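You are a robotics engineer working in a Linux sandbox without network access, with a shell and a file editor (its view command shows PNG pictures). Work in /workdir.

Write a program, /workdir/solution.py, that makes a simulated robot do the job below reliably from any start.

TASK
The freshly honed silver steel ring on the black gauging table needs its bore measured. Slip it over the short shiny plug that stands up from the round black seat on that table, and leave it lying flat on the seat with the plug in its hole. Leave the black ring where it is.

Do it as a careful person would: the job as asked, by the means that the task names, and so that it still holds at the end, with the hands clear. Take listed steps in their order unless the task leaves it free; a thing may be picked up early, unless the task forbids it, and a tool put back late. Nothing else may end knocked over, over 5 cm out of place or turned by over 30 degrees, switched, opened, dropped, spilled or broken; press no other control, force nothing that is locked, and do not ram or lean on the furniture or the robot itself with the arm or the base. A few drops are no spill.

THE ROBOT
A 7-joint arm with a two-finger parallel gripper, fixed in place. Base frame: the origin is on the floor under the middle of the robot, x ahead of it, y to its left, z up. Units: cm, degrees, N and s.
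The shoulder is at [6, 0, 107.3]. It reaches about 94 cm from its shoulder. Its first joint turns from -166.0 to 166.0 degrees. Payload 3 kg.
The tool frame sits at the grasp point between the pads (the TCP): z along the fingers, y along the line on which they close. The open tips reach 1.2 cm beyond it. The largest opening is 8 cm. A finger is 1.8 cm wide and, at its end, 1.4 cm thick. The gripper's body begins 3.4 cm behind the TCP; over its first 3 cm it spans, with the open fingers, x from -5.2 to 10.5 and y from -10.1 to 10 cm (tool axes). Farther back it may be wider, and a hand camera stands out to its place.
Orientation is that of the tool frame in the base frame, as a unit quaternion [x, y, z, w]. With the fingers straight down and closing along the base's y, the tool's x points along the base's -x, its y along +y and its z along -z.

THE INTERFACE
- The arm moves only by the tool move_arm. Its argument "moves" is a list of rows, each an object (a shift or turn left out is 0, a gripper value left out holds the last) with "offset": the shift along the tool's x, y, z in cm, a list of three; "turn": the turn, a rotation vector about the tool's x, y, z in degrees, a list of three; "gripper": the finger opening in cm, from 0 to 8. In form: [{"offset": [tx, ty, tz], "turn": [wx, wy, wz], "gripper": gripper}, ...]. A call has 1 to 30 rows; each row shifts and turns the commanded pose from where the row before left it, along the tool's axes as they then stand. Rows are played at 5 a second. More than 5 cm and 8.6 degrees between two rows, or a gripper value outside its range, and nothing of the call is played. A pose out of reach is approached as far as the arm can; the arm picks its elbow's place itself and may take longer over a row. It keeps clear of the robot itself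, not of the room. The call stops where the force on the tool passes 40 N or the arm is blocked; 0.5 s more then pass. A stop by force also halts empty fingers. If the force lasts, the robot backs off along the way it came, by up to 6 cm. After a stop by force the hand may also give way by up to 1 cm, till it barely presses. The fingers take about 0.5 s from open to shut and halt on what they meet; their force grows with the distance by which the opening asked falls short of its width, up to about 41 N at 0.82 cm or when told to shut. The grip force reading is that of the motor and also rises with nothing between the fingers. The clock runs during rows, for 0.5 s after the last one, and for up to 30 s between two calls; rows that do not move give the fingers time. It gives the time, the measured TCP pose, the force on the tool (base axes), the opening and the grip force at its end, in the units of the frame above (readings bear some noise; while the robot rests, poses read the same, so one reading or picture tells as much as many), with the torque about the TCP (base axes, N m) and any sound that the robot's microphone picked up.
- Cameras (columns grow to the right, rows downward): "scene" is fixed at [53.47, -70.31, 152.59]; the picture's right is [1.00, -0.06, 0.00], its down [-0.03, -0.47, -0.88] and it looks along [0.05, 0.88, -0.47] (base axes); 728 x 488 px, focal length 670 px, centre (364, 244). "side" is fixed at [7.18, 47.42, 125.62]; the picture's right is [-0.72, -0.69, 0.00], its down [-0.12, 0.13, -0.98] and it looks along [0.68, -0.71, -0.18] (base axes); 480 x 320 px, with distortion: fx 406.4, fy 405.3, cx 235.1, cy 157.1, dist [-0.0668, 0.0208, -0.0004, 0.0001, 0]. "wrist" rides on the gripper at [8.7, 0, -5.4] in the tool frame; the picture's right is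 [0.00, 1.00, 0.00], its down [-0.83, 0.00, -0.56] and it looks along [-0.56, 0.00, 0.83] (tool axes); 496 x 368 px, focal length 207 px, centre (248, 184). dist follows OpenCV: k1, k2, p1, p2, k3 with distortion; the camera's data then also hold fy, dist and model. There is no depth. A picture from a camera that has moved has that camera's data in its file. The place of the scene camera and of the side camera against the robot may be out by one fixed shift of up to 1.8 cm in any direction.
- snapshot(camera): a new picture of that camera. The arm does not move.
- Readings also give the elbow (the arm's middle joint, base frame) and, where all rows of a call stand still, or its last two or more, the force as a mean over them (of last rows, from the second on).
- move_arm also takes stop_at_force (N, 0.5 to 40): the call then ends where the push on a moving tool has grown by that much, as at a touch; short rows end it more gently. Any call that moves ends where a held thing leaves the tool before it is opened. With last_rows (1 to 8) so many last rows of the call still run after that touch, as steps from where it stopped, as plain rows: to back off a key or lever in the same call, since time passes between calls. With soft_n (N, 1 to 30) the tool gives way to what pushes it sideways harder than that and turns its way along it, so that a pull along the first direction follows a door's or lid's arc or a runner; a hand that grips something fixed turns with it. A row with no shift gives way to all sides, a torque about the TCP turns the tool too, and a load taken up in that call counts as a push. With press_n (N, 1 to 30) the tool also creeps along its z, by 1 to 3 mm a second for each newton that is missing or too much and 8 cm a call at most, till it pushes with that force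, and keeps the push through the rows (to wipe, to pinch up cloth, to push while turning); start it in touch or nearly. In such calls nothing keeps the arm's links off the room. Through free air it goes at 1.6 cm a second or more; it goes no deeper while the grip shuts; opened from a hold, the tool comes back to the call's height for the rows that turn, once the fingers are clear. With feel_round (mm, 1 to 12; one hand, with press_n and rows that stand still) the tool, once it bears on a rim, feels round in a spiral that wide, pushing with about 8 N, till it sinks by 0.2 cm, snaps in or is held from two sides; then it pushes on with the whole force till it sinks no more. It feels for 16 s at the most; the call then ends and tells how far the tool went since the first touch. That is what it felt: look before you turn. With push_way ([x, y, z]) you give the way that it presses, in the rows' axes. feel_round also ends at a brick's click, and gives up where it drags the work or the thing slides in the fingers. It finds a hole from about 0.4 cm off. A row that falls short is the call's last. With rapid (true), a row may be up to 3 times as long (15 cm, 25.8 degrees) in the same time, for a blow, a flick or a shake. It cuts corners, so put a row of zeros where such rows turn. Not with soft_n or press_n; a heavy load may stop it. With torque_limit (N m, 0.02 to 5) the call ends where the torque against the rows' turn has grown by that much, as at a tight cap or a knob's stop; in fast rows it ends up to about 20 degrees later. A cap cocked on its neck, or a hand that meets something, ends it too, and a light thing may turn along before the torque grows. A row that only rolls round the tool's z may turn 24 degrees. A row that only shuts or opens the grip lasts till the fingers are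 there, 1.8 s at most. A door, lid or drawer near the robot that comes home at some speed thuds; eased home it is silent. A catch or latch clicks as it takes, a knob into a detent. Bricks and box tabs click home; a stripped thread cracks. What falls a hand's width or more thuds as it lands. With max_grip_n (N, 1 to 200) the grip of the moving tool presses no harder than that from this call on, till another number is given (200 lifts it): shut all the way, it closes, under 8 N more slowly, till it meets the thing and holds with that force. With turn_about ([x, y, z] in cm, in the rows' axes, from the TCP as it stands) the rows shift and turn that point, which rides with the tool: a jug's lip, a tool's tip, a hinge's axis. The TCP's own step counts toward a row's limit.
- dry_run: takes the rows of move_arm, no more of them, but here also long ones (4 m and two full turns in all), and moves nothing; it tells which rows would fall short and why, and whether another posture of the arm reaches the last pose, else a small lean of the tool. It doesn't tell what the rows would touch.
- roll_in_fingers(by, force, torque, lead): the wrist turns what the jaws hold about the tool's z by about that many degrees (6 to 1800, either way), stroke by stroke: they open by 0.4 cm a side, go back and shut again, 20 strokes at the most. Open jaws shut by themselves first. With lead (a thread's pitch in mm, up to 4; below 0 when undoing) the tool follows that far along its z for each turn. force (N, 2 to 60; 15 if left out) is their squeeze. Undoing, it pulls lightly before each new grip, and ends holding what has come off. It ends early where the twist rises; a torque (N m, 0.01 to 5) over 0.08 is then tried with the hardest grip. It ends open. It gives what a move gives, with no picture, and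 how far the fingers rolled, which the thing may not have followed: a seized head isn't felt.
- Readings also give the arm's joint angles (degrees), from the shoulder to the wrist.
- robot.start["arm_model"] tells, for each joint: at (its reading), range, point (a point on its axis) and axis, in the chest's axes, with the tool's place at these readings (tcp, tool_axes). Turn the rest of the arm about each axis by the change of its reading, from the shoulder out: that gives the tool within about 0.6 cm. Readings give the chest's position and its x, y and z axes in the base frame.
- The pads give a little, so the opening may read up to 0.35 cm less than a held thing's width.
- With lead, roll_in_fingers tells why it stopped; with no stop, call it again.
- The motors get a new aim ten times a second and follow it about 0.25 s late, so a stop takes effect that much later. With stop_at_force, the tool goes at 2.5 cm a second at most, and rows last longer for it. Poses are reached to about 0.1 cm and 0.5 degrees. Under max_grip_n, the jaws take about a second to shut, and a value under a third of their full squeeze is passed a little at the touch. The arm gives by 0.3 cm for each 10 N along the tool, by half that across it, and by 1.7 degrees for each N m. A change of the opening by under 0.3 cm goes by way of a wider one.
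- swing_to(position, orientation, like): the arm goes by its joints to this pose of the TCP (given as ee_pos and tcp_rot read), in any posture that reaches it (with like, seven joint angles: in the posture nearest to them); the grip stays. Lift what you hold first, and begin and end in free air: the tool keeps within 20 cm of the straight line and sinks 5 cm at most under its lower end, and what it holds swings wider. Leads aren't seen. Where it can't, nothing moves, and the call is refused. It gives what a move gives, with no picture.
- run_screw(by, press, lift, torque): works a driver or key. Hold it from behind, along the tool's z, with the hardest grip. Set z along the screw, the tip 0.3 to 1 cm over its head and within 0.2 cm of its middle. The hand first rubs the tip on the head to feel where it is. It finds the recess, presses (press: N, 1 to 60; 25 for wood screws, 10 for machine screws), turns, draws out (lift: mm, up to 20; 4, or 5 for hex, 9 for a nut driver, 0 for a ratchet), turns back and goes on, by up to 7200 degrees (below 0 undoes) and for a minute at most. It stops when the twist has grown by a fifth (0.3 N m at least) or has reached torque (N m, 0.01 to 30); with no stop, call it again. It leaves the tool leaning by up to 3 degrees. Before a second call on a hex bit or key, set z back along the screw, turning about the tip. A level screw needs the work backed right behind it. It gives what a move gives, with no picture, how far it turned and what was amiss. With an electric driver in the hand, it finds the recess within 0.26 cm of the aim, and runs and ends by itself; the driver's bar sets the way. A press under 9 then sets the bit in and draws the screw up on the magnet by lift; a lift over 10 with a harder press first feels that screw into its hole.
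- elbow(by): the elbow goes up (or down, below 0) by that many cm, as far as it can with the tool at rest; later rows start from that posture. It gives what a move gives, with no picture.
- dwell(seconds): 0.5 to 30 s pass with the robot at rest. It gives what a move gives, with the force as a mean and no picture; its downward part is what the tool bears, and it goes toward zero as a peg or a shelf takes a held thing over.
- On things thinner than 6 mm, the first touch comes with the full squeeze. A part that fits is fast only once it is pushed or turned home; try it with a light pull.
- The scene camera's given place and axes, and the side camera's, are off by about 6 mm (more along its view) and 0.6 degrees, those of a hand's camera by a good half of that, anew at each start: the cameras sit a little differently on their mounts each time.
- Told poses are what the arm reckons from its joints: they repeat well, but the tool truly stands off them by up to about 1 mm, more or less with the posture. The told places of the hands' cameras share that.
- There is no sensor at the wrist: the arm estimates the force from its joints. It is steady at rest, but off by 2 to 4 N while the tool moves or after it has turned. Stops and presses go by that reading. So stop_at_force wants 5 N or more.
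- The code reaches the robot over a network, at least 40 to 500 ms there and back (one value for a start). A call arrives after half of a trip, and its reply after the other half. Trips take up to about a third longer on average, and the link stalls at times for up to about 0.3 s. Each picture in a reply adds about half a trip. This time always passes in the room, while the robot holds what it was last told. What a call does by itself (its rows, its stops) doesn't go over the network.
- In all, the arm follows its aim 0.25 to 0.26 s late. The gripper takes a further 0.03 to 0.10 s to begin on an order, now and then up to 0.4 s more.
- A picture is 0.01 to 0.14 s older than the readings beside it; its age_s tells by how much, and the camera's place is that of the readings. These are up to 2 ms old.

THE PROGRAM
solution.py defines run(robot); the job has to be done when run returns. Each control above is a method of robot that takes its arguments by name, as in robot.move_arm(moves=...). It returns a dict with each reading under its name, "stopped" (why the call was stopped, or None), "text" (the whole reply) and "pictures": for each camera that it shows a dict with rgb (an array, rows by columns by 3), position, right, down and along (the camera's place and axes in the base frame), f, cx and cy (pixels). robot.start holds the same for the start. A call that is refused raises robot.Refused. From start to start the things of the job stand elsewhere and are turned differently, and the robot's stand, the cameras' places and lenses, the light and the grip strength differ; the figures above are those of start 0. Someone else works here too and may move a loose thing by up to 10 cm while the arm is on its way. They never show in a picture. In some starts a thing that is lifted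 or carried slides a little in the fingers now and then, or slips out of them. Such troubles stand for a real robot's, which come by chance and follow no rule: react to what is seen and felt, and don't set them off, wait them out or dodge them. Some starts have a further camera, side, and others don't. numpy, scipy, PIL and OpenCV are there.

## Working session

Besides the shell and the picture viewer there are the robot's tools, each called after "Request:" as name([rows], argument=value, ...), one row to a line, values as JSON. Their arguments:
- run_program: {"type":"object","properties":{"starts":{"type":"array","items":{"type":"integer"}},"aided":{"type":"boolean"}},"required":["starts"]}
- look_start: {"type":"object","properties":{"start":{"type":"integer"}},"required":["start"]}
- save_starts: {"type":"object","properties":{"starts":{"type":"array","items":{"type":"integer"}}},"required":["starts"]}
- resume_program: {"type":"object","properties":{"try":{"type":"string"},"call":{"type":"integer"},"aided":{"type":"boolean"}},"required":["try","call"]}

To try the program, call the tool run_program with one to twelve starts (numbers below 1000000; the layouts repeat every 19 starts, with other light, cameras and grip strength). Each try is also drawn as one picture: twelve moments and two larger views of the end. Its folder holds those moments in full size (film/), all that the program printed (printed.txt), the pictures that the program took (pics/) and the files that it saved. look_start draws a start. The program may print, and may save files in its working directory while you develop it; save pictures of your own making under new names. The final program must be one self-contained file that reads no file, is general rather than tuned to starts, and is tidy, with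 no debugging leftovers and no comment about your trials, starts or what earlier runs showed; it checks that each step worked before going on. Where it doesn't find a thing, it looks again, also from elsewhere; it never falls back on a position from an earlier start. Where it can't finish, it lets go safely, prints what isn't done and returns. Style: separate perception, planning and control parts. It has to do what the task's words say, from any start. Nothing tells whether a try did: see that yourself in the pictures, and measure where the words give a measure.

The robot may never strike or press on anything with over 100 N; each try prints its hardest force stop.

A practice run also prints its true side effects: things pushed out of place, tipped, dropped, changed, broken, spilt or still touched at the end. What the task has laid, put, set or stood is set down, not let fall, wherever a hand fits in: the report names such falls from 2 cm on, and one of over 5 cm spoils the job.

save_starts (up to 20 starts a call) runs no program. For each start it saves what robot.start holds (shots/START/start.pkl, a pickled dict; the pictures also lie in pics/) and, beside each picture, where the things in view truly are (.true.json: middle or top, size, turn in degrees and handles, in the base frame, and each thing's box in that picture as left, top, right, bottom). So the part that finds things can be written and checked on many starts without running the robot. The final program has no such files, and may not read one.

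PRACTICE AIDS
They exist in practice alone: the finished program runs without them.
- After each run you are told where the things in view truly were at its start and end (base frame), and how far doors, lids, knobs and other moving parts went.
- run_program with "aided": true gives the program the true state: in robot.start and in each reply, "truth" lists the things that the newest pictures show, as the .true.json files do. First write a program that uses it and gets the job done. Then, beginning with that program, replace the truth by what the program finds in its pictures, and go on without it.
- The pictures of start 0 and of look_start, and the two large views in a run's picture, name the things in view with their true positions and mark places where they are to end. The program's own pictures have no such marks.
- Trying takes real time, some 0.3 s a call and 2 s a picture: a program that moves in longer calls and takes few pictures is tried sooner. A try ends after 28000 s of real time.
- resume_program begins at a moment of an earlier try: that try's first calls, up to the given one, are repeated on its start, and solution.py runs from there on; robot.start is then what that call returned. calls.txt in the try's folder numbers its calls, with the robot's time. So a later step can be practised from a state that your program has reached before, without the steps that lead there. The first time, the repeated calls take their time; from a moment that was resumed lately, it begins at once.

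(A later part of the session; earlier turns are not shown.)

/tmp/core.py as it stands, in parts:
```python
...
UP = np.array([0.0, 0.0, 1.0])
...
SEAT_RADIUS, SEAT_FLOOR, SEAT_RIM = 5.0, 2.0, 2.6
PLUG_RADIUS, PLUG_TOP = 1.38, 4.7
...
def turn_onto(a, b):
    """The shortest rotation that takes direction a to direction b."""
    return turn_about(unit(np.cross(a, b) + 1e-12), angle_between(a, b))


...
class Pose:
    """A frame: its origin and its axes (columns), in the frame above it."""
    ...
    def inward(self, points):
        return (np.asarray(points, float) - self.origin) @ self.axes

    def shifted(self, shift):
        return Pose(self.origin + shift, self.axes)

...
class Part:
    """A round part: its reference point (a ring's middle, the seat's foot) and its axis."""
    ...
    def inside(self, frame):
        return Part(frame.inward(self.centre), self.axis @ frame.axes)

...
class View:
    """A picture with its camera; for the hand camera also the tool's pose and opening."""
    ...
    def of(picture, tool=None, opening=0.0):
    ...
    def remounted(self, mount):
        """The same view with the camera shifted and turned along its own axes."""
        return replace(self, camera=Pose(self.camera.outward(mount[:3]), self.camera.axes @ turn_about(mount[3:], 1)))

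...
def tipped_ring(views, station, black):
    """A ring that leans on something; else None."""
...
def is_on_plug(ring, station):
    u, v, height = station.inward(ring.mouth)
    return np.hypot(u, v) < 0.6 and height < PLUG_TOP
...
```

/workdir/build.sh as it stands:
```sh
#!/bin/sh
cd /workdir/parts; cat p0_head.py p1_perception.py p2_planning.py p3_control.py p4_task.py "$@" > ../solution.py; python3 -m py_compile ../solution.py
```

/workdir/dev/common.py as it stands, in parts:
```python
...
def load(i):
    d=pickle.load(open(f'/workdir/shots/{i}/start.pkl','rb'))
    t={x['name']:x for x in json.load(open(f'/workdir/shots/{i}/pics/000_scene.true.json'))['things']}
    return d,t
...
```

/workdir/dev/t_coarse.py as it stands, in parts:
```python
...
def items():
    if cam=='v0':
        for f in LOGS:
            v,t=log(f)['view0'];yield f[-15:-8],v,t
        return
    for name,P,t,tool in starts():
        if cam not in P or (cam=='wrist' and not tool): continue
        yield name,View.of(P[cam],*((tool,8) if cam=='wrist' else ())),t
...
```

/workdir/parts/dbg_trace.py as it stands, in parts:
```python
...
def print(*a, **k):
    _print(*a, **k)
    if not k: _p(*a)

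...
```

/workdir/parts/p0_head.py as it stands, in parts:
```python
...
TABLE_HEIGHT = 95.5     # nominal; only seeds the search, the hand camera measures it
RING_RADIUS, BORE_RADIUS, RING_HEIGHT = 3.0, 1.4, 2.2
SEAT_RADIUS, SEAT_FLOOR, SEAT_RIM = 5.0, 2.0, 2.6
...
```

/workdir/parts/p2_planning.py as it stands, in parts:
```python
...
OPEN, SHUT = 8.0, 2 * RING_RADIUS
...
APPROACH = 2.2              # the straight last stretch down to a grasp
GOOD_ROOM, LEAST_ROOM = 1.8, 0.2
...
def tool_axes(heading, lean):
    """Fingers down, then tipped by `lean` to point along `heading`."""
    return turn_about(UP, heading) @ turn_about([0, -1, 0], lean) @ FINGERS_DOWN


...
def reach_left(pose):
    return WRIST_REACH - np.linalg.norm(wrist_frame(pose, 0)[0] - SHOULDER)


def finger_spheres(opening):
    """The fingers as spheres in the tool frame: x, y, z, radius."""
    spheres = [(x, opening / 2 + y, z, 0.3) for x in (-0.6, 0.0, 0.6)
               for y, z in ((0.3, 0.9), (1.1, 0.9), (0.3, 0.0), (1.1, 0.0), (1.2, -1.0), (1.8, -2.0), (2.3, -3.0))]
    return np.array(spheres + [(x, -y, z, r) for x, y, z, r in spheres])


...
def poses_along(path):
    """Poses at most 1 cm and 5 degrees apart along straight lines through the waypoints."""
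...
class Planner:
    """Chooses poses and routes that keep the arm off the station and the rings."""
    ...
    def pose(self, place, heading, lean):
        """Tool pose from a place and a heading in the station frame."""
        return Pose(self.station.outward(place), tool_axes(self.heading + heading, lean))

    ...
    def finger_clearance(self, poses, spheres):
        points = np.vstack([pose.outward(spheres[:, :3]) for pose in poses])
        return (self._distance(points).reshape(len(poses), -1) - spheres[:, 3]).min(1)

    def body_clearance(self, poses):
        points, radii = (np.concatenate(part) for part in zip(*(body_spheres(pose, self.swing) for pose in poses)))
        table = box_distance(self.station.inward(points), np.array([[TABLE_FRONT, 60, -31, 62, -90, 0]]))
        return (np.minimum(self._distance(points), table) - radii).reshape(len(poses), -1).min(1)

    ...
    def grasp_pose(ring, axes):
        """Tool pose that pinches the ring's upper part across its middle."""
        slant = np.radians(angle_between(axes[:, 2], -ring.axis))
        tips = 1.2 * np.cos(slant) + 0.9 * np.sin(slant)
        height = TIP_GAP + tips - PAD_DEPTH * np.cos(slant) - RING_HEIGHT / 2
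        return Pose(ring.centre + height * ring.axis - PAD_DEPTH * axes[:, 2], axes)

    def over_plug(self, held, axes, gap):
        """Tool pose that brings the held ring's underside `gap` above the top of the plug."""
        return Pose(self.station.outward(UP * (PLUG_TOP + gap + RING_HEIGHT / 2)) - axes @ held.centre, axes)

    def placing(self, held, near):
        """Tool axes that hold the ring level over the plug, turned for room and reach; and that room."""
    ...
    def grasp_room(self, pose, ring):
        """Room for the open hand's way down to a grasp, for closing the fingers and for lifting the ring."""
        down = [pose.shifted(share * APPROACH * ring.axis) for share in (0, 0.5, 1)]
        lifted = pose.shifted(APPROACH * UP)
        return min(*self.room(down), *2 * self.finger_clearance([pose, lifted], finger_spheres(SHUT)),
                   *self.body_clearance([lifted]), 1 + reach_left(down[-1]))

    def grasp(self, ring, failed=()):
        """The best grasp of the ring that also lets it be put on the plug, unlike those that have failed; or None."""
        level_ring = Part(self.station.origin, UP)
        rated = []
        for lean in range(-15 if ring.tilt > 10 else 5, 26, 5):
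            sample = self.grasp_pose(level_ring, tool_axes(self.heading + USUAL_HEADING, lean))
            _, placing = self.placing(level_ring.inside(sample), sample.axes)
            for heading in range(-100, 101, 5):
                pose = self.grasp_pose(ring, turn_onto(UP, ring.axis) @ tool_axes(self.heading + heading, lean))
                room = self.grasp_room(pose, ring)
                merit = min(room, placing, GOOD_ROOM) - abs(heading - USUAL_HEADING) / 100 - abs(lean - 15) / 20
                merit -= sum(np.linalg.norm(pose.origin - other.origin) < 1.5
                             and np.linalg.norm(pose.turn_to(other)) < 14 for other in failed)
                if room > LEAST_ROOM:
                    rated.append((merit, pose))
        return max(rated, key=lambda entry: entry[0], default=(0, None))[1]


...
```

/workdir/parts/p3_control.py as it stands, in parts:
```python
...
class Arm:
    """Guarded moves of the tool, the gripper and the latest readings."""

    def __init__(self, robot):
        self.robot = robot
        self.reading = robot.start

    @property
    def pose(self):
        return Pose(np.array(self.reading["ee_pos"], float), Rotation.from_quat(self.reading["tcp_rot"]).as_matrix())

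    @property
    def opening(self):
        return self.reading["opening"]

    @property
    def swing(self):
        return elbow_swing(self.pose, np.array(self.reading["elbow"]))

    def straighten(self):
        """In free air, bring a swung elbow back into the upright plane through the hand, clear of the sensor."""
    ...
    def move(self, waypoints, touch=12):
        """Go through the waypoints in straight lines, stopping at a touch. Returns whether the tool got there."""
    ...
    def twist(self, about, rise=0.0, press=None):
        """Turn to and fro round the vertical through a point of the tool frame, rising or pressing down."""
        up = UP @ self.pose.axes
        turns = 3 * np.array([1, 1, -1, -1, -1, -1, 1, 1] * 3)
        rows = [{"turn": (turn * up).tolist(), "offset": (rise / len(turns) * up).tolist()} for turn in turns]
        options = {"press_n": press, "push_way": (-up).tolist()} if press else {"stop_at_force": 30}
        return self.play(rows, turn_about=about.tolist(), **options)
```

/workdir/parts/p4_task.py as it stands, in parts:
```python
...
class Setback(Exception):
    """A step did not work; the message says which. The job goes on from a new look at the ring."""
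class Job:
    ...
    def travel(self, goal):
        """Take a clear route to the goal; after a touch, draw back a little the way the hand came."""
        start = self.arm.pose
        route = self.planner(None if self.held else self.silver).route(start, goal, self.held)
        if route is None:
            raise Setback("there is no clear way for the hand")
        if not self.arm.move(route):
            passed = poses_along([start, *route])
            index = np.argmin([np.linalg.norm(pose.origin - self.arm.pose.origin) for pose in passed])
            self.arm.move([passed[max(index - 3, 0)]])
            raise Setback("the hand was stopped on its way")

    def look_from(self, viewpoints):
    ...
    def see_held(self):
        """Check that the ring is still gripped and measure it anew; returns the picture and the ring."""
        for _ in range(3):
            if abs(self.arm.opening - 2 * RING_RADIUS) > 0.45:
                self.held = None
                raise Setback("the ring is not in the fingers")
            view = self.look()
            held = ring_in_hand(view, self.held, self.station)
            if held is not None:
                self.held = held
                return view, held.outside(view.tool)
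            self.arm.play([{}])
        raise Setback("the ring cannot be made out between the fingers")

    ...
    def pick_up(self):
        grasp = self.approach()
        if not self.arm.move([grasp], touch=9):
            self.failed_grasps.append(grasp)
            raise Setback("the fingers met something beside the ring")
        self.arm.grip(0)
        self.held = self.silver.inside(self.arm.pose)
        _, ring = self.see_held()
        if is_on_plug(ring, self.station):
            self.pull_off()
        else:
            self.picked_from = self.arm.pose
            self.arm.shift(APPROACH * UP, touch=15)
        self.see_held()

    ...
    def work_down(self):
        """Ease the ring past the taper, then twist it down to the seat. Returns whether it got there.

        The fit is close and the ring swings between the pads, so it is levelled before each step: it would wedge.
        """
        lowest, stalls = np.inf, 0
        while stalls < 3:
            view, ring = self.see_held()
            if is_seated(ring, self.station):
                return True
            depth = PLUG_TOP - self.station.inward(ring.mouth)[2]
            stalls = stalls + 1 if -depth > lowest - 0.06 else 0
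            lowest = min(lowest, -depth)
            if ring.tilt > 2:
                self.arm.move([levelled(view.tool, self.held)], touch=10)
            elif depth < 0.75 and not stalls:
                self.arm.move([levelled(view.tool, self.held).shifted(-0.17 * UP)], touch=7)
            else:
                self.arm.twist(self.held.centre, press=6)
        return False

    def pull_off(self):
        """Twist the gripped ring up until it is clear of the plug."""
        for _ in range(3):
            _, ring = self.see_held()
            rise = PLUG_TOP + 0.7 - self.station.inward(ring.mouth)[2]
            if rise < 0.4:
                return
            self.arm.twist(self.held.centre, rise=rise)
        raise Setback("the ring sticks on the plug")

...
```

```bash
cd /workdir/dev; cat lib.py t_tip.py t_routes.py; cat ../parts/dbg_drop.py ../parts/dbg_trace.py; cat summ.py
```

```text
import pickle,json,glob,sys,time,os
src=''.join(open(f'/workdir/parts/{n}.py').read() for n in ('p0_head','p1_perception','p2_planning','p3_control'))
open('/tmp/core.py','w').write(src);sys.path.insert(0,'/tmp')
from core import *
import core
np.set_printoptions(precision=2,suppress=True,linewidth=200)
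def shot(i):
    d=pickle.load(open(f'/workdir/shots/{i}/start.pkl','rb'))
    t={x['name']:x for x in json.load(open(f'/workdir/shots/{i}/pics/000_scene.true.json'))['things']}
    return d,t
def station_of(t):
    n=t['air gauge nest'];return Pose(np.array(n['top'])-UP*2,turn_about(UP,n['yaw']+22))
def tool_of(r): return Pose(np.array(r['ee_pos'],float),Rotation.from_quat(r['tcp_rot']).as_matrix())
def log(path):
    L=pickle.load(open(path,'rb'));return {e['tag']:(View.of(e['pic'],tool_of(e['reading']),e['reading']['opening']),e['truth']) for e in L}
LOGS=sorted(glob.glob('/workdir/runs/008_*/log.pkl'))
def draw(view,bodies,zoom=3,box=None,g=.6):
    im=(255*(view.rgb[...,::-1]/255)**g).astype(np.uint8);im=cv2.resize(im,None,fx=zoom,fy=zoom,interpolation=cv2.INTER_CUBIC);A=[]
    for s,p in bodies:
        P=outline(s,p)[0];P=P[in_sight(view,P,bodies)];uv=(view.project(P)+.5)*zoom-.5;A.append(uv)
        for x,y in uv: cv2.circle(im,(int(round(x)),int(round(y))),1,(0,0,255) if s is RING else (0,255,0),-1)
    if box:
        A=np.vstack(A);c=((A.min(0)+A.max(0))/2).astype(int);im=cv2.getRectSubPix(im,box,(int(c[0]),int(c[1])))
    return im
def sheet(T,n,path='/tmp/a.png'):
    T=list(T)
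    while len(T)%n:T.append(0*T[0])
    cv2.imwrite(path,np.vstack([np.hstack(T[k:k+n]) for k in range(0,len(T),n)]))
def starts():
    for i in range(19):
        d,t=shot(i);yield f'shot{i}',d['pictures'],t,tool_of(d)
    for f in LOGS:
        L=pickle.load(open(f,'rb'));t={};[t.update(e['truth']) for e in L[:5]];P={}
        for c in('scene','side','wrist'):
            p=f.replace('log.pkl',f'pics/000_{c}')
            if os.path.exists(p+'.json'):
                j=json.load(open(p+'.json'));j['rgb']=cv2.imread(p+'.png')[...,::-1];P[c]=j
        yield f[-15:-8],P,t,None
import re
def run_views(run):
    l=open(run+'/trace.txt').readline();n=[float(x) for x in re.findall(r'-?\d+\.\d*',l)]
    mount=np.array(n[1:7]);st=Pose(np.array(n[7:10]),turn_about(UP,n[10]))
    j0=json.load(open(run+'/pics/000_wrist.json'));V={}
    C=np.column_stack([[0,1,0],[-.83,0,-.56],[-.56,0,.83]]);C=Rotation.from_matrix(C).as_matrix()
    for f in sorted(glob.glob(run+'/pics/*_wrist.png'))[1:]:
        j=json.load(open(f[:-4]+'.json'));j['rgb']=cv2.imread(f)[...,::-1];v=View.of(j)
        ax=v.camera.axes@C.T;tool=Pose(v.camera.origin-ax@[8.7,0,-5.4],ax)
        V[f.split('/')[-1][:3]]=View.of(j,tool,5.98).remounted(mount)
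    return V,st
from lib import *
for s in (0,1,3,7,9,14,2):
    D=pickle.load(open(f'/workdir/runs/018_start{s}/views.pkl','rb'));st=Pose(D[0][5],D[0][6])
    V=[View.of(d[0],Pose(d[1],d[2]),d[3]).remounted(d[4]) for d in D if d[3]>7.5][:3]
    t0=time.time();r=tipped_ring(V[:2],st,None) or tipped_ring(V[:3],st,None);t1=time.time()
    if r is None: print(s,None);continue
    P=Planner(st);g=P.grasp(r)
    print(s,st.inward(r.centre),round(r.tilt),r.axis@st.axes,round(t1-t0,1),round(time.time()-t1,1),g and (g.axes[:,2]@st.axes,g.axes[:,0]@st.axes,round(P.grasp_room(g,r),2),'rel',round(angle_between(g.axes[:,2],-r.axis)),P.placing(r.inside(g),g.axes)[1]))
from lib import *
from multiprocessing import Pool
NEAR=((-6, 3, 12), -15, 5)
def test(st,r,b):
    rings=[Part(st.outward(b),UP)] if b is not None else []
    P=Planner(st,rings);ring=Part(st.outward(r),UP);g=P.grasp(ring)
    if g is None: return 'nograsp'
    above=g.shifted(2.2*UP);P2=Planner(st,rings+[ring]);nv=P.viewpoint(*NEAR);t0=time.time();w=P2.route(nv,above)
    o=f'{round(bearing(-g.axes[:,0])-P.heading):4d}/{round(angle_between(g.axes[:,2],-UP)):2d} {P.room([g])[0]:4.1f} in '+('NONE' if w is None else f'{P2.room(poses_along([nv,*w])).min():4.1f}')
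    for slide in (0,.7):
        held=Part(ring.centre-slide*UP,UP).inside(g);ax,_=P.placing(held,g.axes);goal=P.over_plug(held,ax,CARRY_GAP);w=P.route(above,goal,held)
        o+=' carry '+('NONE' if w is None else f'{P.room(poses_along([above,*w]),held).min():4.1f}')
    return o+f' t {time.time()-t0:.1f}'
def job(a):
    name,st,r,b=a;return f'{name} {r} '+test(st,r,b)
J=[]
for name,_,t,tool in list(starts())[:19]:
    st=station_of(t);r=st.inward(t['honed ring']['centre']);J.append((name,st,r,r+[.22,11.25,0] if name!='shot0' else np.array([5,20.7,1.1])))
st=Pose(np.array([86.1,1.4,95.5]),turn_about(UP,22))
for r in [(-6,-8),(-4,-7.5),(-6,-6),(-6,6),(-6,12),(-4,12),(-2,14),(-4,14),(-6,16),(-4,16),(-2,16),(-6,18),(-4,18),(-6,20),(-6,22),(-4,24)]: J.append(('x',st,np.array([*r,1.1]),None))
with Pool(2) as p: print('\n'.join(p.map(job,J)))

import pickle
_D = {'done': False, 'views': []}
_look0 = Job.look
def _look(self):
    r = self.robot.snapshot(camera="wrist"); pic = r["pictures"]["wrist"]
    v = View.of(pic, self.arm.pose, self.arm.opening).remounted(self.mount)
    t = [x for x in r.get('truth', []) if x['name'] == 'honed ring']
    if _D['done']:
        if t: _p('      truth', self.station.inward(t[0]['centre']), {k: t[0][k] for k in t[0] if k not in ('name', 'centre', 'box')})
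        _D['views'].append((pic, self.arm.pose.origin, self.arm.pose.axes, self.arm.opening, self.mount, self.station.origin, self.station.axes, t))
        pickle.dump(_D['views'], open('views.pkl', 'wb'))
    return v
Job.look = _look
_carry0 = Job.carry
def _carry(self):
    if not _D['done']:
        rng = np.random.default_rng(int(abs(sum(self.robot.start['ee_pos'])) * 100))
        axes, _ = self.planner().placing(self.held, self.arm.pose.axes)
        goal = self.planner().over_plug(self.held, axes, CARRY_GAP)
        ps = poses_along([self.arm.pose, *self.planner().route(self.arm.pose, goal, self.held)])
        a = rng.uniform(0, 6.28); r = rng.choice([0.1, 0.25, 0.45, 0.7, 1.0])
        self.arm.move(ps[1::2] + [goal, goal.shifted([r * np.cos(a), r * np.sin(a), -rng.uniform(0, 1)])])
        _p('DROP at', self.station.inward(self.arm.pose.outward(self.held.mouth)))
        self.arm.play([{'gripper': 6.8}, {}, {}, {}]); self.arm.play([{'gripper': 0}, {}])
        _D['done'] = True
    return _carry0(self)
Job.carry = _carry


import functools, time as _t
np.set_printoptions(precision=2, suppress=True)
_J = []
def _p(*a):
    with open('trace.txt', 'a') as f: print(*a, file=f)
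def _fmt(p):
    st = _J[0].station
    return None if p is None else f"{st.inward(p.centre)} tilt {p.tilt:.1f}"
def _wrap(cls, name, after):
    f = getattr(cls, name)
    @functools.wraps(f)
    def g(self, *a, **k):
        r = f(self, *a, **k); after(self, r, a, k); return r
    setattr(cls, name, g)
_wrap(Job, '__init__', lambda s, r, a, k: _J.append(s))
def _play(s, r, a, k):
    d = s.reading
    if not r or 'turn_about' in k: _p('   play', d['time'], list(k), (d['stopped'] or '')[:90], 'F', d['ft_force'], 'open', d['opening'])
_wrap(Arm, 'play', _play)
_wrap(Job, 'survey', lambda s, r, a, k: _p('survey', s.arm.reading['time'], s.mount, s.station.origin, round(bearing(s.station.axes[:, 0]), 1), 'silver', _fmt(s.silver), 'black', _fmt(s.black)))
_wrap(Job, 'find_ring', lambda s, r, a, k: _p('find', s.arm.reading['time'], 'silver', _fmt(s.silver), 'black', _fmt(s.black)))
_wrap(Job, 'approach', lambda s, r, a, k: _p('grasp', _fmt(s.silver), 'heading', round(bearing(-r.axes[:, 0]) - s.planner().heading), 'lean', round(angle_between(r.axes[:, 2], -UP)), 'room', s.planner().room([r]), 'swing', round(s.arm.swing), s.arm.reading['time']))
_wrap(Job, 'see_held', lambda s, r, a, k: _p('  held', s.arm.reading['time'], 'mouth', s.station.inward(r[1].mouth), f'tilt {r[1].tilt:.1f}', 'in tool', s.held.centre, 'Fz', s.arm.reading['ft_force'][2]))

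_print = print
def print(*a, **k):
    _print(*a, **k)
    if not k: _p(*a)

_wrap(Arm, 'straighten', lambda s, r, a, k: _S.append((s.reading['joint angles'], s.reading['stopped'])))
_S = []
_wrap(Job, 'withdraw', lambda s, r, a, k: _p('straight', _S, 'end', s.station and s.station.inward(s.arm.pose.origin)))

_init0 = Setback.__init__
def _init(self, *a): Exception.__init__(self, *a); _p('Trying:', *a)
Setback.__init__ = _init
import sys,glob,re,numpy as np
LAY=[(-1.66,12.97),(-4.51,6.46),(-4.38,6.72),(-4.03,7.96),(-4.64,6.4),(-3.95,7.85),(-4.28,7.02),(-3.58,8.69),(-3.72,8.41),(-3.35,9.33),(-4.16,7.25),(-3.2,9.7),(-3.35,9.33),(-3.61,8.68),(-2.82,10.63),(-3.36,9.44),(-3.5,9.27),(-4.64,6.4),(-4.64,6.4)]
for run in sorted(glob.glob(f'/workdir/runs/{sys.argv[1]}_*')):
    L=open(run+'/trace.txt').read().splitlines()
    f=lambda s:[float(x) for x in re.findall(r'-?\d+\.\d*',s)]
    H=[f(l) for l in L if l.startswith('  held')]
    g=[re.sub(r'.*heading','h',l) for l in L if l.startswith('grasp')]
    s=f(L[0]);gr=[f(l) for l in L if l.startswith('grasp')]
    lay=LAY[int(run.split('start')[-1])%19];moved=np.hypot(lay[0]-gr[0][0],lay[1]-gr[0][1]) if gr else -1
    print(run[-12:].split('_')[-1],g,f'moved {moved:.1f}','inz',' '.join(f'{h[7]:.1f}' for h in H[:6]),'n',len(H),'maxtilt',max([h[4] for h in H],default=0),'twists',sum('turn_about' in l for l in L),[l[:4] for l in L if l[:4] in ('Done','Not ')])
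    for l in L:
        if 'stopped' in l or 'Trying' in l: print('      ',l[:150])
```

```bash
cd /workdir/dev; export OMP_NUM_THREADS=1; timeout 500 python3 t_routes.py
```

```text
shot0 [-1.66 12.97  1.1 ]    0/25  0.5 in  0.7 carry  0.4 carry  0.1 t 2.5
shot1 [-4.51  6.46  1.1 ]  -30/15  2.5 in  2.1 carry -0.2 carry -0.2 t 1.2
shot2 [-4.38  6.72  1.1 ]  -30/15  2.5 in  1.8 carry  0.1 carry  0.1 t 1.2
shot3 [-4.03  7.96  1.1 ]  -40/15  1.5 in  1.1 carry  1.1 carry  1.1 t 0.9
shot4 [-4.64  6.4   1.1 ]  -25/15  1.9 in  2.0 carry -0.1 carry -0.1 t 1.1
shot5 [-3.95  7.85  1.1 ]  -30/ 5  2.0 in  1.8 carry  1.6 carry  1.1 t 0.6
shot6 [-4.28  7.02  1.1 ]  -35/15  1.8 in  1.7 carry  0.5 carry  0.5 t 1.0
shot7 [-3.58  8.69  1.1 ]  -40/10  1.8 in  1.5 carry  1.5 carry  0.6 t 0.6
shot8 [-3.72  8.41  1.1 ]  -40/10  1.7 in  1.6 carry  1.6 carry  0.7 t 0.7
shot9 [-3.35  9.33  1.1 ]  -40/ 5  1.6 in  1.8 carry  1.4 carry  0.3 t 0.8
shot10 [-4.16  7.25  1.1 ]  -35/15  1.8 in  1.5 carry  0.8 carry  0.8 t 0.9
shot11 [-3.2  9.7  1.1]  -45/10  1.9 in  1.6 carry  1.3 carry  0.3 t 0.6
shot12 [-3.35  9.33  1.1 ]  -40/ 5  1.8 in  2.0 carry  1.4 carry  0.3 t 0.6
shot13 [-3.61  8.68  1.1 ]  -35/ 5  1.9 in  1.8 carry  1.6 carry  0.6 t 0.5
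shot14 [-2.82 10.63  1.1 ]  -40/ 5  1.5 in  1.5 carry  1.0 carry  0.1 t 1.0
shot15 [-3.36  9.44  1.1 ]  -45/10  1.7 in  1.7 carry  1.4 carry  0.4 t 0.8
shot16 [-3.5   9.27  1.1 ]  -45/10  1.7 in  1.7 carry  1.5 carry  0.6 t 0.6
shot17 [-4.64  6.4   1.1 ]  -25/15  1.9 in  2.0 carry -0.1 carry -0.1 t 0.9
shot18 [-4.64  6.4   1.1 ]  -25/15  1.9 in  2.0 carry -0.1 carry -0.1 t 1.0
x [-6.  -8.   1.1]  -80/15  1.6 in  2.2 carry  0.7 carry  0.7 t 0.6
x [-4.  -7.5  1.1]  -80/10  1.2 in  1.7 carry  1.0 carry  1.0 t 1.3
x [-6.  -6.   1.1]   65/15  1.4 in  2.7 carry  1.0 carry  1.0 t 0.6
x [-6.   6.   1.1]  -20/15  3.4 in  2.6 carry  1.0 carry  1.0 t 0.6
x [-6.  12.   1.1]   -5/15  3.0 in  1.7 carry  1.8 carry  1.5 t 0.3
x [-4.  12.   1.1]   10/15  2.9 in  1.6 carry  1.7 carry  1.9 t 0.3
x [-2.  14.   1.1]    0/25  1.2 in  0.8 carry  0.8 carry  0.8 t 1.4
x [-4.  14.   1.1]   20/15  1.9 in  1.7 carry  1.6 carry  1.7 t 0.2
x [-6.  16.   1.1]   15/25  3.4 in  1.8 carry  1.8 carry  1.8 t 0.1
x [-4.  16.   1.1]   50/25  1.9 in  1.7 carry  1.7 carry  1.7 t 0.2
x [-2.  16.   1.1]   20/25  0.4 in  0.6 carry  0.6 carry  0.6 t 2.0
x [-6.  18.   1.1]   30/25  2.6 in  1.7 carry  1.7 carry  1.7 t 0.3
x [-4.  18.   1.1]   45/25  1.4 in  0.9 carry  0.9 carry  0.9 t 2.0
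x [-6.  20.   1.1]    0/25  2.4 in  1.3 carry  1.3 carry  1.3 t 1.0
x [-6.  22.   1.1]    0/25  1.9 in  1.3 carry  1.3 carry  1.2 t 1.0
x [-4.  24.   1.1]    5/25  0.4 in  0.3 carry  0.2 carry  0.2 t 4.0
```

```bash
cd /workdir/dev; export OMP_NUM_THREADS=1; cat > t_tip2.py <<'E'
from lib import *
out={}
for s in (0,1,3,7,9,14,2):
    D=pickle.load(open(f'/workdir/runs/018_start{s}/views.pkl','rb'));st=Pose(D[0][5],D[0][6])
    V=[View.of(d[0],Pose(d[1],d[2]),d[3]).remounted(d[4]) for d in D if d[3]>7.5][:3]
    r=tipped_ring(V[:2],st,None) or tipped_ring(V[:3],st,None)
    if r is None: print(s,None);continue
    out[s]=(st.origin,st.axes,r.centre,r.axis)
pickle.dump(out,open('/tmp/tips.pkl','wb'))
E
python3 t_tip2.py
cat > t_tip3.py <<'E'
from lib import *
for s,(o,a,c,x) in pickle.load(open('/tmp/tips.pkl','rb')).items():
    st=Pose(o,a);r=Part(c,x);P=Planner(st);R=[]
    for lean in range(-15,41,5):
        for h in range(-100,101,5):
            g=P.grasp_pose(r,turn_onto(UP,r.axis)@tool_axes(P.heading+h,lean))
            down=[g.shifted(k*APPROACH*r.axis) for k in (0,.5,1)];L=g.shifted(APPROACH*UP)
            t=(2*P.finger_clearance(down,finger_spheres(8)).min(),P.body_clearance(down).min(),*2*P.finger_clearance([g,L],finger_spheres(6)),P.body_clearance([L])[0],1+reach_left(down[-1]))
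            R.append((min(t),h,lean,np.array(t)))
    R.sort(key=lambda e:-e[0]);print(s,st.inward(c),round(r.tilt),x@a)
    for e in R[:3]:print('    ',e[1:])
E
python3 t_tip3.py; grep -h "^grasp\|^find\|Trying\|^Done\|^Not" /workdir/runs/018_start{0,1,3,7,9,14,2}/trace.txt
```

```text
1 None
9 None
0 [-0.05  1.14  4.88] 43 [-0.    0.68  0.73]
     (55, 40, array([0.76, 0.73, 1.23, 4.92, 0.53, 7.88]))
     (50, 35, array([0.4 , 0.96, 0.87, 4.8 , 0.72, 8.47]))
     (50, 30, array([0.43, 0.68, 0.72, 4.82, 0.37, 7.93]))
3 [0.09 1.09 4.83] 42 [0.06 0.67 0.74]
     (50, 40, array([0.7 , 0.62, 1.21, 4.82, 0.66, 5.5 ]))
     (45, 35, array([0.33, 0.79, 0.85, 4.7 , 0.74, 6.17]))
     (45, 30, array([0.37, 0.49, 0.7 , 4.72, 0.31, 5.71]))
7 [0.45 0.96 4.87] 41 [0.3  0.59 0.75]
     (30, 40, array([1.  , 0.82, 1.49, 4.94, 1.66, 7.89]))
     (25, 35, array([0.61, 0.68, 1.13, 4.82, 1.45, 7.54]))
     (25, 40, array([0.57, 1.22, 1.09, 4.79, 2.07, 8.71]))
14 [-0.53 -7.78  2.05] 21 [-0.07 -0.35  0.93]
     (-75, 35, array([ 0.58,  0.46,  2.18,  2.26,  1.42, 11.77]))
     (-75, 40, array([ 0.59,  0.21,  2.14,  2.27,  1.37, 12.68]))
     (-75, 30, array([ 0.6 ,  0.03,  2.24,  2.28,  0.8 , 10.72]))
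2 [ 0.08 -0.11  5.2 ] 7 [ 0.09 -0.08  0.99]
     (10, 25, array([3.87, 3.64, 3.45, 5.87, 3.85, 5.1 ]))
     (10, 30, array([3.89, 4.14, 3.45, 5.88, 4.33, 6.39]))
     (15, 35, array([3.83, 3.85, 3.45, 5.85, 4.05, 6.85]))
grasp [-1.8  12.96  1.13] tilt 0.0 heading 0 lean 25 room [0.78] swing -3 53.6
Trying: the hand was stopped on its way
Trying: the ring is not in the fingers
find 83.8 silver [-0.05  1.14  4.88] tilt 42.8 black [ 4.74 20.94  1.1 ] tilt 0.0
grasp [-0.05  1.11  5.  ] tilt 43.5 heading 49 lean 33 room [-0.07] swing -5 105.0
find 149.0 silver [0.01 0.02 3.05] tilt 1.1 black [ 4.74 20.95  1.1 ] tilt 0.0
Done: the silver ring lies flat on the seat with the plug in its bore.
grasp [-4.56  6.43  1.09] tilt 0.0 heading -25 lean 15 room [1.81] swing 1 50.8
Trying: the hand was stopped on its way
Trying: the ring is not in the fingers
find 97.5 silver [0.6  0.94 4.82] tilt 42.4 black [-4.35 17.76  1.1 ] tilt 0.0
Trying: there is no room for the fingers round the ring
find 137.7 silver [0.62 0.92 4.8 ] tilt 42.2 black [-4.26 17.97  0.91] tilt 0.0
Trying: there is no room for the fingers round the ring
find 179.1 silver [0.64 0.92 4.8 ] tilt 42.4 black [-4.37 17.73  1.1 ] tilt 0.0
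Trying: there is no room for the fingers round the ring
find 215.7 silver [0.61 0.93 4.81] tilt 42.3 black [-4.33 17.74  1.1 ] tilt 0.0
Trying: there is no room for the fingers round the ring
find 250.3 silver [0.62 0.92 4.79] tilt 42.2 black [-4.37 17.71  1.09] tilt 0.0
Trying: there is no room for the fingers round the ring
find 283.6 silver [0.59 0.93 4.83] tilt 42.4 black [-4.34 17.76  1.1 ] tilt 0.0
Not done: the silver ring is not on the seat, because there is no room for the fingers round the ring.
grasp [-4.    7.91  1.1 ] tilt 0.0 heading -40 lean 15 room [1.39] swing 4 52.1
Trying: the hand was stopped on its way
Trying: the ring is not in the fingers
find 80.1 silver [0.09 1.09 4.83] tilt 42.4 black [-3.76 19.19  1.1 ] tilt 0.0
grasp [0.11 1.07 4.87] tilt 42.8 heading 46 lean 29 room [0.22] swing -2 100.6
Trying: the ring sticks on the plug
find 145.2 silver [0.16 1.13 4.84] tilt 42.6 black [-3.82 19.16  1.1 ] tilt 0.0
grasp [0.19 1.1  4.85] tilt 43.0 heading 44 lean 29 room [0.13] swing -1 167.7
find 210.6 silver [-0.01 -0.01  3.1 ] tilt 0.2 black [-3.78 19.17  1.1 ] tilt 0.0
Done: the silver ring lies flat on the seat with the plug in its bore.
grasp [-3.67  8.64  1.1 ] tilt 0.0 heading -40 lean 5 room [1.8] swing -1 47.4
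Trying: the ring is not in the fingers
Trying: the hand was stopped on its way
find 96.2 silver [0.45 0.96 4.87] tilt 41.3 black [-3.37 19.97  1.03] tilt 0.0
Trying: there is no room for the fingers round the ring
find 137.6 silver [0.46 0.95 4.88] tilt 41.3 black [-3.51 19.95  1.1 ] tilt 0.0
Trying: there is no room for the fingers round the ring
find 173.5 silver [0.47 0.95 4.84] tilt 41.4 black [-3.5  19.94  1.1 ] tilt 0.0
Trying: there is no room for the fingers round the ring
find 207.2 silver [0.43 0.98 4.85] tilt 41.6 black [-3.48 19.99  1.1 ] tilt 0.0
Trying: there is no room for the fingers round the ring
find 239.6 silver [0.47 0.97 4.86] tilt 41.3 black [-3.48 19.99  1.1 ] tilt 0.0
Trying: there is no room for the fingers round the ring
find 270.6 silver [0.46 0.96 4.87] tilt 41.3 black [-3.48 19.96  1.1 ] tilt 0.0
Not done: the silver ring is not on the seat, because there is no room for the fingers round the ring.
grasp [-3.47  9.32  1.1 ] tilt 0.0 heading -40 lean 5 room [1.66] swing 1 44.5
Trying: the ring is not in the fingers
find 110.2 silver [0.18 1.1  4.91] tilt 41.6 black [-3.23 20.58  1.1 ] tilt 0.0
grasp [0.33 1.02 4.91] tilt 42.3 heading 34 lean 28 room [0.22] swing -2 135.5
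find 176.8 silver [-0.    0.    3.05] tilt 0.4 black [-3.27 20.66  1.1 ] tilt 0.0
Done: the silver ring lies flat on the seat with the plug in its bore.
grasp [-2.86 10.66  1.1 ] tilt 0.0 heading 10 lean 15 room [1.04] swing 2 60.0
Trying: the ring is not in the fingers
find 106.2 silver [-0.53 -7.78  2.05] tilt 21.2 black [-2.68 21.95  1.1 ] tilt 0.0
Trying: there is no room for the fingers round the ring
find 131.7 silver [-0.53 -7.79  2.05] tilt 21.1 black [-2.65 21.98  1.1 ] tilt 0.0
Trying: there is no room for the fingers round the ring
find 155.8 silver [-0.51 -7.78  2.02] tilt 21.0 black [-2.68 21.96  1.1 ] tilt 0.0
Trying: there is no room for the fingers round the ring
find 180.4 silver [-0.49 -7.83  2.01] tilt 20.9 black [-2.67 21.95  1.1 ] tilt 0.0
Trying: there is no room for the fingers round the ring
find 217.0 silver [-0.52 -7.77  2.04] tilt 21.2 black [-2.67 21.99  1.1 ] tilt 0.0
Trying: there is no room for the fingers round the ring
find 251.9 silver [-0.54 -7.79  2.04] tilt 21.1 black [-2.69 21.98  1.1 ] tilt 0.0
Not done: the silver ring is not on the seat, because there is no room for the fingers round the ring.
grasp [-4.47  6.71  1.13] tilt 0.0 heading -30 lean 15 room [2.61] swing 0 51.0
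Trying: the ring is not in the fingers
find 75.5 silver [ 0.02 -0.07  5.22] tilt 7.1 black [-4.3  18.06  1.1 ] tilt 0.0
grasp [ 0.07 -0.11  5.22] tilt 7.3 heading -21 lean 9 room [3.24] swing -1 82.7
find 127.0 silver [-0.   -0.01  3.06] tilt 0.3 black [-4.29 17.97  1.09] tilt 0.0
Done: the silver ring lies flat on the seat with the plug in its bore.
```

```bash
cd /workdir/dev; export OMP_NUM_THREADS=1; cat > t_tip4.py <<'E'
from lib import *
for s,(o,a,c,x) in pickle.load(open('/tmp/tips.pkl','rb')).items():
    st=Pose(o,a);P=Planner(st);lv=Part(o,UP);out=[]
    for lean in range(-15,46,5):
        g=P.grasp_pose(lv,tool_axes(P.heading-20,lean));h=lv.inside(g);ax,room=P.placing(h,g.axes)
        low=P.over_plug(h,ax,SEAT_FLOOR-PLUG_TOP)
        out.append((lean,round(float(room),1),round(float(P.finger_clearance([low],finger_spheres(8))[0]),2)))
    print(s,o,out)
E
python3 t_tip4.py
```

```text
0 [85.96  1.34 95.51] [(-15, -3.9, 0.27), (-10, -3.2, 0.25), (-5, -2.5, 0.23), (0, -1.9, 0.2), (5, 0.1, 0.23), (10, 2.0, 0.25), (15, 2.7, 0.27), (20, 2.7, 0.28), (25, 2.6, 0.3), (30, 2.6, 0.31), (35, 1.8, 0.32), (40, 1.2, 0.32), (45, 0.6, 0.32)]
3 [ 58.21 -63.55  95.44] [(-15, -5.4, 0.27), (-10, -5.0, 0.25), (-5, -4.5, 0.23), (0, -4.0, 0.2), (5, -2.1, 0.23), (10, -0.2, 0.25), (15, 1.6, 0.27), (20, 2.2, 0.28), (25, 2.6, 0.3), (30, 2.6, 0.31), (35, 1.8, 0.32), (40, 1.2, 0.32), (45, 0.6, 0.32)]
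7 [59.95 55.02 95.61] [(-15, -1.3, 0.27), (-10, -0.5, 0.25), (-5, 0.2, 0.23), (0, 1.0, 0.2), (5, 2.4, 0.23), (10, 2.7, 0.25), (15, 2.7, 0.27), (20, 2.7, 0.28), (25, 2.6, 0.3), (30, 2.6, 0.31), (35, 1.8, 0.32), (40, 1.2, 0.32), (45, 0.6, 0.32)]
14 [76.23  1.52 95.48] [(-15, 0.3, 0.27), (-10, 0.4, 0.25), (-5, -0.1, 0.23), (0, 1.3, 0.2), (5, 2.4, 0.23), (10, 2.7, 0.25), (15, 2.7, 0.27), (20, 2.7, 0.28), (25, 2.6, 0.3), (30, 2.6, 0.31), (35, 1.8, 0.32), (40, 1.2, 0.32), (45, 0.6, 0.32)]
2 [ 55.02 -59.71  95.53] [(-15, -2.1, 0.27), (-10, -0.9, 0.25), (-5, 0.2, 0.23), (0, 0.8, 0.2), (5, 2.4, 0.23), (10, 2.0, 0.25), (15, 1.8, 0.27), (20, 2.1, 0.28), (25, 2.5, 0.3), (30, 2.6, 0.31), (35, 1.8, 0.32), (40, 1.2, 0.32), (45, 0.6, 0.32)]
```

```bash
cd /workdir/parts; python3 - <<'E'
import re
def sub(f,a,b):
    s=open(f).read();assert s.count(a)==1,(f,a,s.count(a));open(f,'w').write(s.replace(a,b))
sub('p2_planning.py',"range(-15 if ring.tilt > 10 else 5, 26, 5)","range(5, 41 if ring.tilt > 10 else 26, 5)")
sub('p2_planning.py',"""                room = self.grasp_room(pose, ring)
                merit = min(room, placing, GOOD_ROOM) -""","""                room = min(self.grasp_room(pose, ring), placing)
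                merit = min(room, GOOD_ROOM) -""")
sub('p0_head.py',"RING_RADIUS, BORE_RADIUS, RING_HEIGHT = 3.0, 1.4, 2.2","RING_RADIUS, RING_HEIGHT = 3.0, 2.2")
sub('p3_control.py',"""    @property
    def swing(self):""","""    @property
    def grips_ring(self):
        return abs(self.opening - SHUT) < 0.45

    @property
    def swing(self):""")
sub('p4_task.py',"""        if not self.arm.move(route):
            passed = poses_along([start, *route])
            index = np.argmin([np.linalg.norm(pose.origin - self.arm.pose.origin) for pose in passed])
            self.arm.move([passed[max(index - 3, 0)]])
            raise Setback("the hand was stopped on its way")
""","""        if self.arm.move(route):
            return
        if self.held is None or self.arm.grips_ring:
            passed = poses_along([start, *route])
            index = np.argmin([np.linalg.norm(pose.origin - self.arm.pose.origin) for pose in passed])
            self.arm.move([passed[max(index - 3, 0)]])
        raise Setback("the hand was stopped on its way")
""")
sub('p4_task.py',"if abs(self.arm.opening - 2 * RING_RADIUS) > 0.45:","if not self.arm.grips_ring:")
sub('p4_task.py',"""        if is_on_plug(ring, self.station):
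            self.pull_off()
        else:""","""        if is_on_plug(ring, self.station) and ring.tilt < 15:
            self.pull_off()
        else:""")
sub('p4_task.py',"""            self.arm.twist(self.held.centre, rise=rise)
""","""            if not self.arm.twist(self.held.centre, rise=rise):
                break
""")
sub('p4_task.py',"""        lowest, stalls = np.inf, 0
""","""        deepest, stalls = -np.inf, 0
""")
sub('p4_task.py',"""            stalls = stalls + 1 if -depth > lowest - 0.06 else 0
            lowest = min(lowest, -depth)
""","""            stalls = 0 if depth >= deepest + 0.06 else stalls + 1
            deepest = max(deepest, depth)
""")
E
cd ../dev; export OMP_NUM_THREADS=1; python3 t_routes.py | head -19; python3 t_tip.py; cd ..; ./build.sh dbg_trace.py dbg_drop.py
```

```text
shot0 [-1.66 12.97  1.1 ]    0/25  0.5 in  0.7 carry  0.4 carry  0.1 t 2.1
shot1 [-4.51  6.46  1.1 ]  -30/15  2.5 in  2.1 carry -0.2 carry -0.2 t 0.8
shot2 [-4.38  6.72  1.1 ]  -30/15  2.5 in  1.8 carry  0.1 carry  0.1 t 0.9
shot3 [-4.03  7.96  1.1 ]  -40/15  1.5 in  1.1 carry  1.1 carry  1.1 t 1.0
shot4 [-4.64  6.4   1.1 ]  -25/15  1.9 in  2.0 carry -0.1 carry -0.1 t 0.8
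shot5 [-3.95  7.85  1.1 ]  -30/ 5  2.0 in  1.8 carry  1.6 carry  1.1 t 0.9
shot6 [-4.28  7.02  1.1 ]  -35/15  1.8 in  1.7 carry  0.5 carry  0.5 t 1.2
shot7 [-3.58  8.69  1.1 ]  -40/10  1.8 in  1.5 carry  1.5 carry  0.6 t 0.8
shot8 [-3.72  8.41  1.1 ]  -40/10  1.7 in  1.6 carry  1.6 carry  0.7 t 0.8
shot9 [-3.35  9.33  1.1 ]  -40/ 5  1.6 in  1.8 carry  1.4 carry  0.3 t 0.9
shot10 [-4.16  7.25  1.1 ]  -35/15  1.8 in  1.5 carry  0.8 carry  0.8 t 1.2
shot11 [-3.2  9.7  1.1]  -45/10  1.9 in  1.6 carry  1.3 carry  0.3 t 0.8
shot12 [-3.35  9.33  1.1 ]  -40/ 5  1.8 in  2.0 carry  1.4 carry  0.3 t 0.6
shot13 [-3.61  8.68  1.1 ]  -35/ 5  1.9 in  1.8 carry  1.6 carry  0.6 t 0.5
shot14 [-2.82 10.63  1.1 ]  -40/ 5  1.5 in  1.5 carry  1.0 carry  0.1 t 1.0
shot15 [-3.36  9.44  1.1 ]  -45/10  1.7 in  1.7 carry  1.4 carry  0.4 t 0.6
shot16 [-3.5   9.27  1.1 ]  -45/10  1.7 in  1.7 carry  1.5 carry  0.6 t 0.6
shot17 [-4.64  6.4   1.1 ]  -25/15  1.9 in  2.0 carry -0.1 carry -0.1 t 1.0
shot18 [-4.64  6.4   1.1 ]  -25/15  1.9 in  2.0 carry -0.1 carry -0.1 t 1.0
0 [-0.05  1.14  4.88] 43 [-0.    0.68  0.73] 13.9 0.9 (array([ 0.32, -0.31, -0.9 ]), array([-0.56, -0.83,  0.08]), np.float64(0.37), 'rel', 30, np.float64(1.956229770073627))
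1 None
3 [0.09 1.09 4.83] 42 [0.06 0.67 0.74] 10.1 0.8 (array([ 0.29, -0.33, -0.9 ]), array([-0.63, -0.77,  0.08]), np.float64(0.31), 'rel', 30, np.float64(2.306276978680174))
7 [0.45 0.96 4.87] 41 [0.3  0.59 0.75] 19.7 0.9 (array([ 0.22, -0.34, -0.91]), array([-0.84, -0.54, -0.  ]), np.float64(0.61), 'rel', 35, np.float64(1.8918980045245153))
9 None
14 [-0.53 -7.78  2.05] 21 [-0.07 -0.35  0.93] 20.4 0.8 (array([ 0.21, -0.23, -0.95]), array([-0.18,  0.95, -0.27]), np.float64(0.46), 'rel', 35, np.float64(1.4325072887781234))
2 [ 0.08 -0.11  5.2 ] 7 [ 0.09 -0.08  0.99] 11.3 0.6 (array([ 0.16, -0.01, -0.99]), array([-0.93,  0.35, -0.15]), np.float64(2.27), 'rel', 15, np.float64(1.841186290452483))
```

Request:
run_program(starts=[0,1,3,7,9,14], aided=true)

```text
start 0: the program ran to its end; ended at 148 s after 54 calls; force stops 0; side effects: none; picture: runs/019_start0/film.png
truly, at the start (base frame, cm): honed ring middle [79.7, 12.8, 96.6], turned -87.0 degrees; air gauge nest top [86.1, 1.4, 97.5], turned 0.0 degrees
truly, at the end (base frame, cm): honed ring middle [86.1, 1.4, 98.6], turned -54.0 degrees; air gauge nest top [86.1, 1.4, 97.5], turned 0.0 degrees; gauge button middle [91.0, -12.8, 99.9], slid to -0.0 (shut 0.0, open 0.4); zero button middle [94.0, -20.2, 99.9], slid to -0.0 (shut 0.0, open 0.4); gauge air valve middle [75.2, -3.0, 76.6], turned to 0.0 degrees (shut 0.0, open 90.0); master ring middle [82.8, 22.5, 96.6], turned 0.0 degrees
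truly, parts that move: gauge button slides from 0 (shut) to 4 (open) mm: -0 at the start, -0 to -0 on the way, -0 at the end; zero button slides from 0 (shut) to 4 (open) mm: -0 at the start, -0 to -0 on the way, -0 at the end; gauge air valve turns from 0 (shut) to 90 (open) degrees: 0 at the start, 0 to 0 on the way, 0 at the end
Setback: the ring is not in the fingers.
Done: the silver ring lies flat on the seat with the plug in its bore.

start 1: the program ran to its end; ended at 428 s after 121 calls; force stops 0; side effects: none; picture: runs/019_start1/film.png
truly, at the start (base frame, cm): honed ring middle [74.5, 5.7, 96.6], turned 0.0 degrees; air gauge nest top [81.1, 1.4, 97.5], turned 0.0 degrees
truly, at the end (base frame, cm): honed ring middle [81.3, 2.5, 100.4], turned 3.0 degrees; air gauge nest top [81.1, 1.4, 97.5], turned 0.0 degrees; gauge button middle [86.0, -12.8, 99.9], slid to -0.0 (shut 0.0, open 0.4); master ring middle [70.5, 16.2, 96.6], turned 0.0 degrees; zero button middle [89.0, -20.2, 99.9], slid to -0.0 (shut 0.0, open 0.4); gauge air valve middle [70.2, -3.0, 76.6], turned to 0.0 degrees (shut 0.0, open 90.0)
truly, parts that move: gauge button slides from 0 (shut) to 4 (open) mm: -0 at the start, -0 to -0 on the way, -0 at the end; zero button slides from 0 (shut) to 4 (open) mm: -0 at the start, -0 to -0 on the way, -0 at the end; gauge air valve turns from 0 (shut) to 90 (open) degrees: 0 at the start, 0 to 0 on the way, 0 at the end
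Setback: the ring is not in the fingers.
Setback: the ring cannot be made out between the fingers.
Setback: the ring cannot be made out between the fingers.
Setback: the ring cannot be made out between the fingers.
Setback: the ring cannot be made out between the fingers.
Setback: the ring cannot be made out between the fingers.
Not done: the silver ring is not on the seat, because the ring cannot be made out between the fingers.

start 3: the program ran to its end; ended at 319 s after 109 calls; force stops 0; side effects: none; picture: runs/019_start3/film.png
truly, at the start (base frame, cm): honed ring middle [57.8, -54.6, 96.6], turned -45.0 degrees; air gauge nest top [58.4, -63.5, 97.5], turned -45.0 degrees; master ring middle [62.4, -44.3, 96.6], turned -45.0 degrees
truly, at the end (base frame, cm): honed ring middle [57.5, -64.2, 100.3], turned -34.0 degrees; air gauge nest top [58.4, -63.5, 97.5], turned -45.0 degrees; gauge button middle [51.8, -77.0, 99.9], slid to -0.0 (shut 0.0, open 0.4); zero button middle [48.6, -84.3, 99.9], slid to -0.0 (shut 0.0, open 0.4); master ring middle [62.4, -44.3, 96.6], turned -45.0 degrees; gauge air valve middle [47.5, -58.8, 76.6], turned to 0.0 degrees (shut 0.0, open 90.0)
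truly, parts that move: gauge button slides from 0 (shut) to 4 (open) mm: -0 at the start, -0 to -0 on the way, -0 at the end; zero button slides from 0 (shut) to 4 (open) mm: -0 at the start, -0 to -0 on the way, -0 at the end; gauge air valve turns from 0 (shut) to 90 (open) degrees: 0 at the start, 0 to 0 on the way, 0 at the end
Setback: the ring is not in the fingers.
Setback: the ring cannot be made out between the fingers.
Setback: the ring cannot be made out between the fingers.
Setback: the ring cannot be made out between the fingers.
Setback: the ring cannot be made out between the fingers.
Setback: the ring cannot be made out between the fingers.
Not done: the silver ring is not on the seat, because the ring cannot be made out between the fingers.

start 7: the program ran to its end; ended at 132 s after 60 calls; force stops 0; side effects: none; picture: runs/019_start7/film.png
truly, at the start (base frame, cm): honed ring middle [50.5, 54.9, 96.6], turned 45.0 degrees; air gauge nest top [59.9, 54.8, 97.5], turned 45.0 degrees
truly, at the end (base frame, cm): honed ring middle [59.9, 54.8, 98.6], turned 62.0 degrees; air gauge nest top [59.9, 54.8, 97.5], turned 45.0 degrees; gauge button middle [73.4, 48.2, 99.9], slid to -0.0 (shut 0.0, open 0.4); zero button middle [80.8, 45.1, 99.9], slid to -0.0 (shut 0.0, open 0.4); master ring middle [40.2, 59.5, 96.6], turned 45.0 degrees; gauge air valve middle [55.3, 44.0, 76.6], turned to 0.0 degrees (shut 0.0, open 90.0)
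truly, parts that move: gauge button slides from 0 (shut) to 4 (open) mm: -0 at the start, -0 to -0 on the way, -0 at the end; zero button slides from 0 (shut) to 4 (open) mm: -0 at the start, -0 to -0 on the way, -0 at the end; gauge air valve turns from 0 (shut) to 90 (open) degrees: 0 at the start, 0 to 0 on the way, 0 at the end
Setback: the ring is not in the fingers.
Done: the silver ring lies flat on the seat with the plug in its bore.

start 9: the program ran to its end; ended at 437 s after 103 calls; force stops 0; side effects: none; picture: runs/019_start9/film.png
truly, at the start (base frame, cm): honed ring middle [74.5, 8.8, 96.6], turned 0.0 degrees; air gauge nest top [81.1, 1.4, 97.5], turned 0.0 degrees; master ring middle [70.5, 19.3, 96.6], turned 0.0 degrees; gauge button middle [86.0, -12.8, 99.9], slid to -0.0 (shut 0.0, open 0.4)
truly, at the end (base frame, cm): honed ring middle [81.3, 2.5, 100.3], turned 0.0 degrees; air gauge nest top [81.1, 1.4, 97.5], turned 0.0 degrees; gauge button middle [86.0, -12.8, 99.9], slid to -0.0 (shut 0.0, open 0.4); zero button middle [89.0, -20.2, 99.9], slid to -0.0 (shut 0.0, open 0.4); master ring middle [70.5, 19.3, 96.6], turned 0.0 degrees; gauge air valve middle [70.2, -3.0, 76.6], turned to 0.0 degrees (shut 0.0, open 90.0)
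truly, parts that move: gauge button slides from 0 (shut) to 4 (open) mm: -0 at the start, -0 to -0 on the way, -0 at the end; zero button slides from 0 (shut) to 4 (open) mm: -0 at the start, -0 to -0 on the way, -0 at the end; gauge air valve turns from 0 (shut) to 90 (open) degrees: 0 at the start, 0 to 0 on the way, 0 at the end
Setback: the ring is not in the fingers.
Setback: the ring is no longer where it was.
Setback: the ring cannot be made out between the fingers.
Setback: the ring is no longer where it was.
Setback: the ring cannot be made out between the fingers.
Setback: the ring is no longer where it was.
Not done: the silver ring is not on the seat, because the ring is no longer where it was.

start 14: the program ran to its end; ended at 150 s after 35 calls; force stops 0; side effects: none; picture: runs/019_start14/film.png
truly, at the start (base frame, cm): honed ring middle [69.5, 10.2, 96.6], turned 0.0 degrees; air gauge nest top [76.1, 1.4, 97.5], turned 0.0 degrees
truly, at the end (base frame, cm): honed ring middle [76.6, 0.4, 100.4], turned 7.0 degrees; air gauge nest top [76.1, 1.4, 97.5], turned 0.0 degrees; gauge button middle [81.0, -12.8, 99.9], slid to -0.0 (shut 0.0, open 0.4); zero button middle [84.0, -20.2, 99.9], slid to -0.0 (shut 0.0, open 0.4); master ring middle [65.5, 20.7, 96.6], turned 0.0 degrees; gauge air valve middle [65.2, -3.0, 76.6], turned to 0.0 degrees (shut 0.0, open 90.0)
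truly, parts that move: gauge button slides from 0 (shut) to 4 (open) mm: -0 at the start, -0 to -0 on the way, -0 at the end; gauge air valve turns from 0 (shut) to 90 (open) degrees: 0 at the start, 0 to 0 on the way, 0 at the end; zero button slides from 0 (shut) to 4 (open) mm: -0 at the start, -0 to -0 on the way, -0 at the end
Not done: the silver ring is not on the seat, because the silver ring is nowhere to be seen.
```

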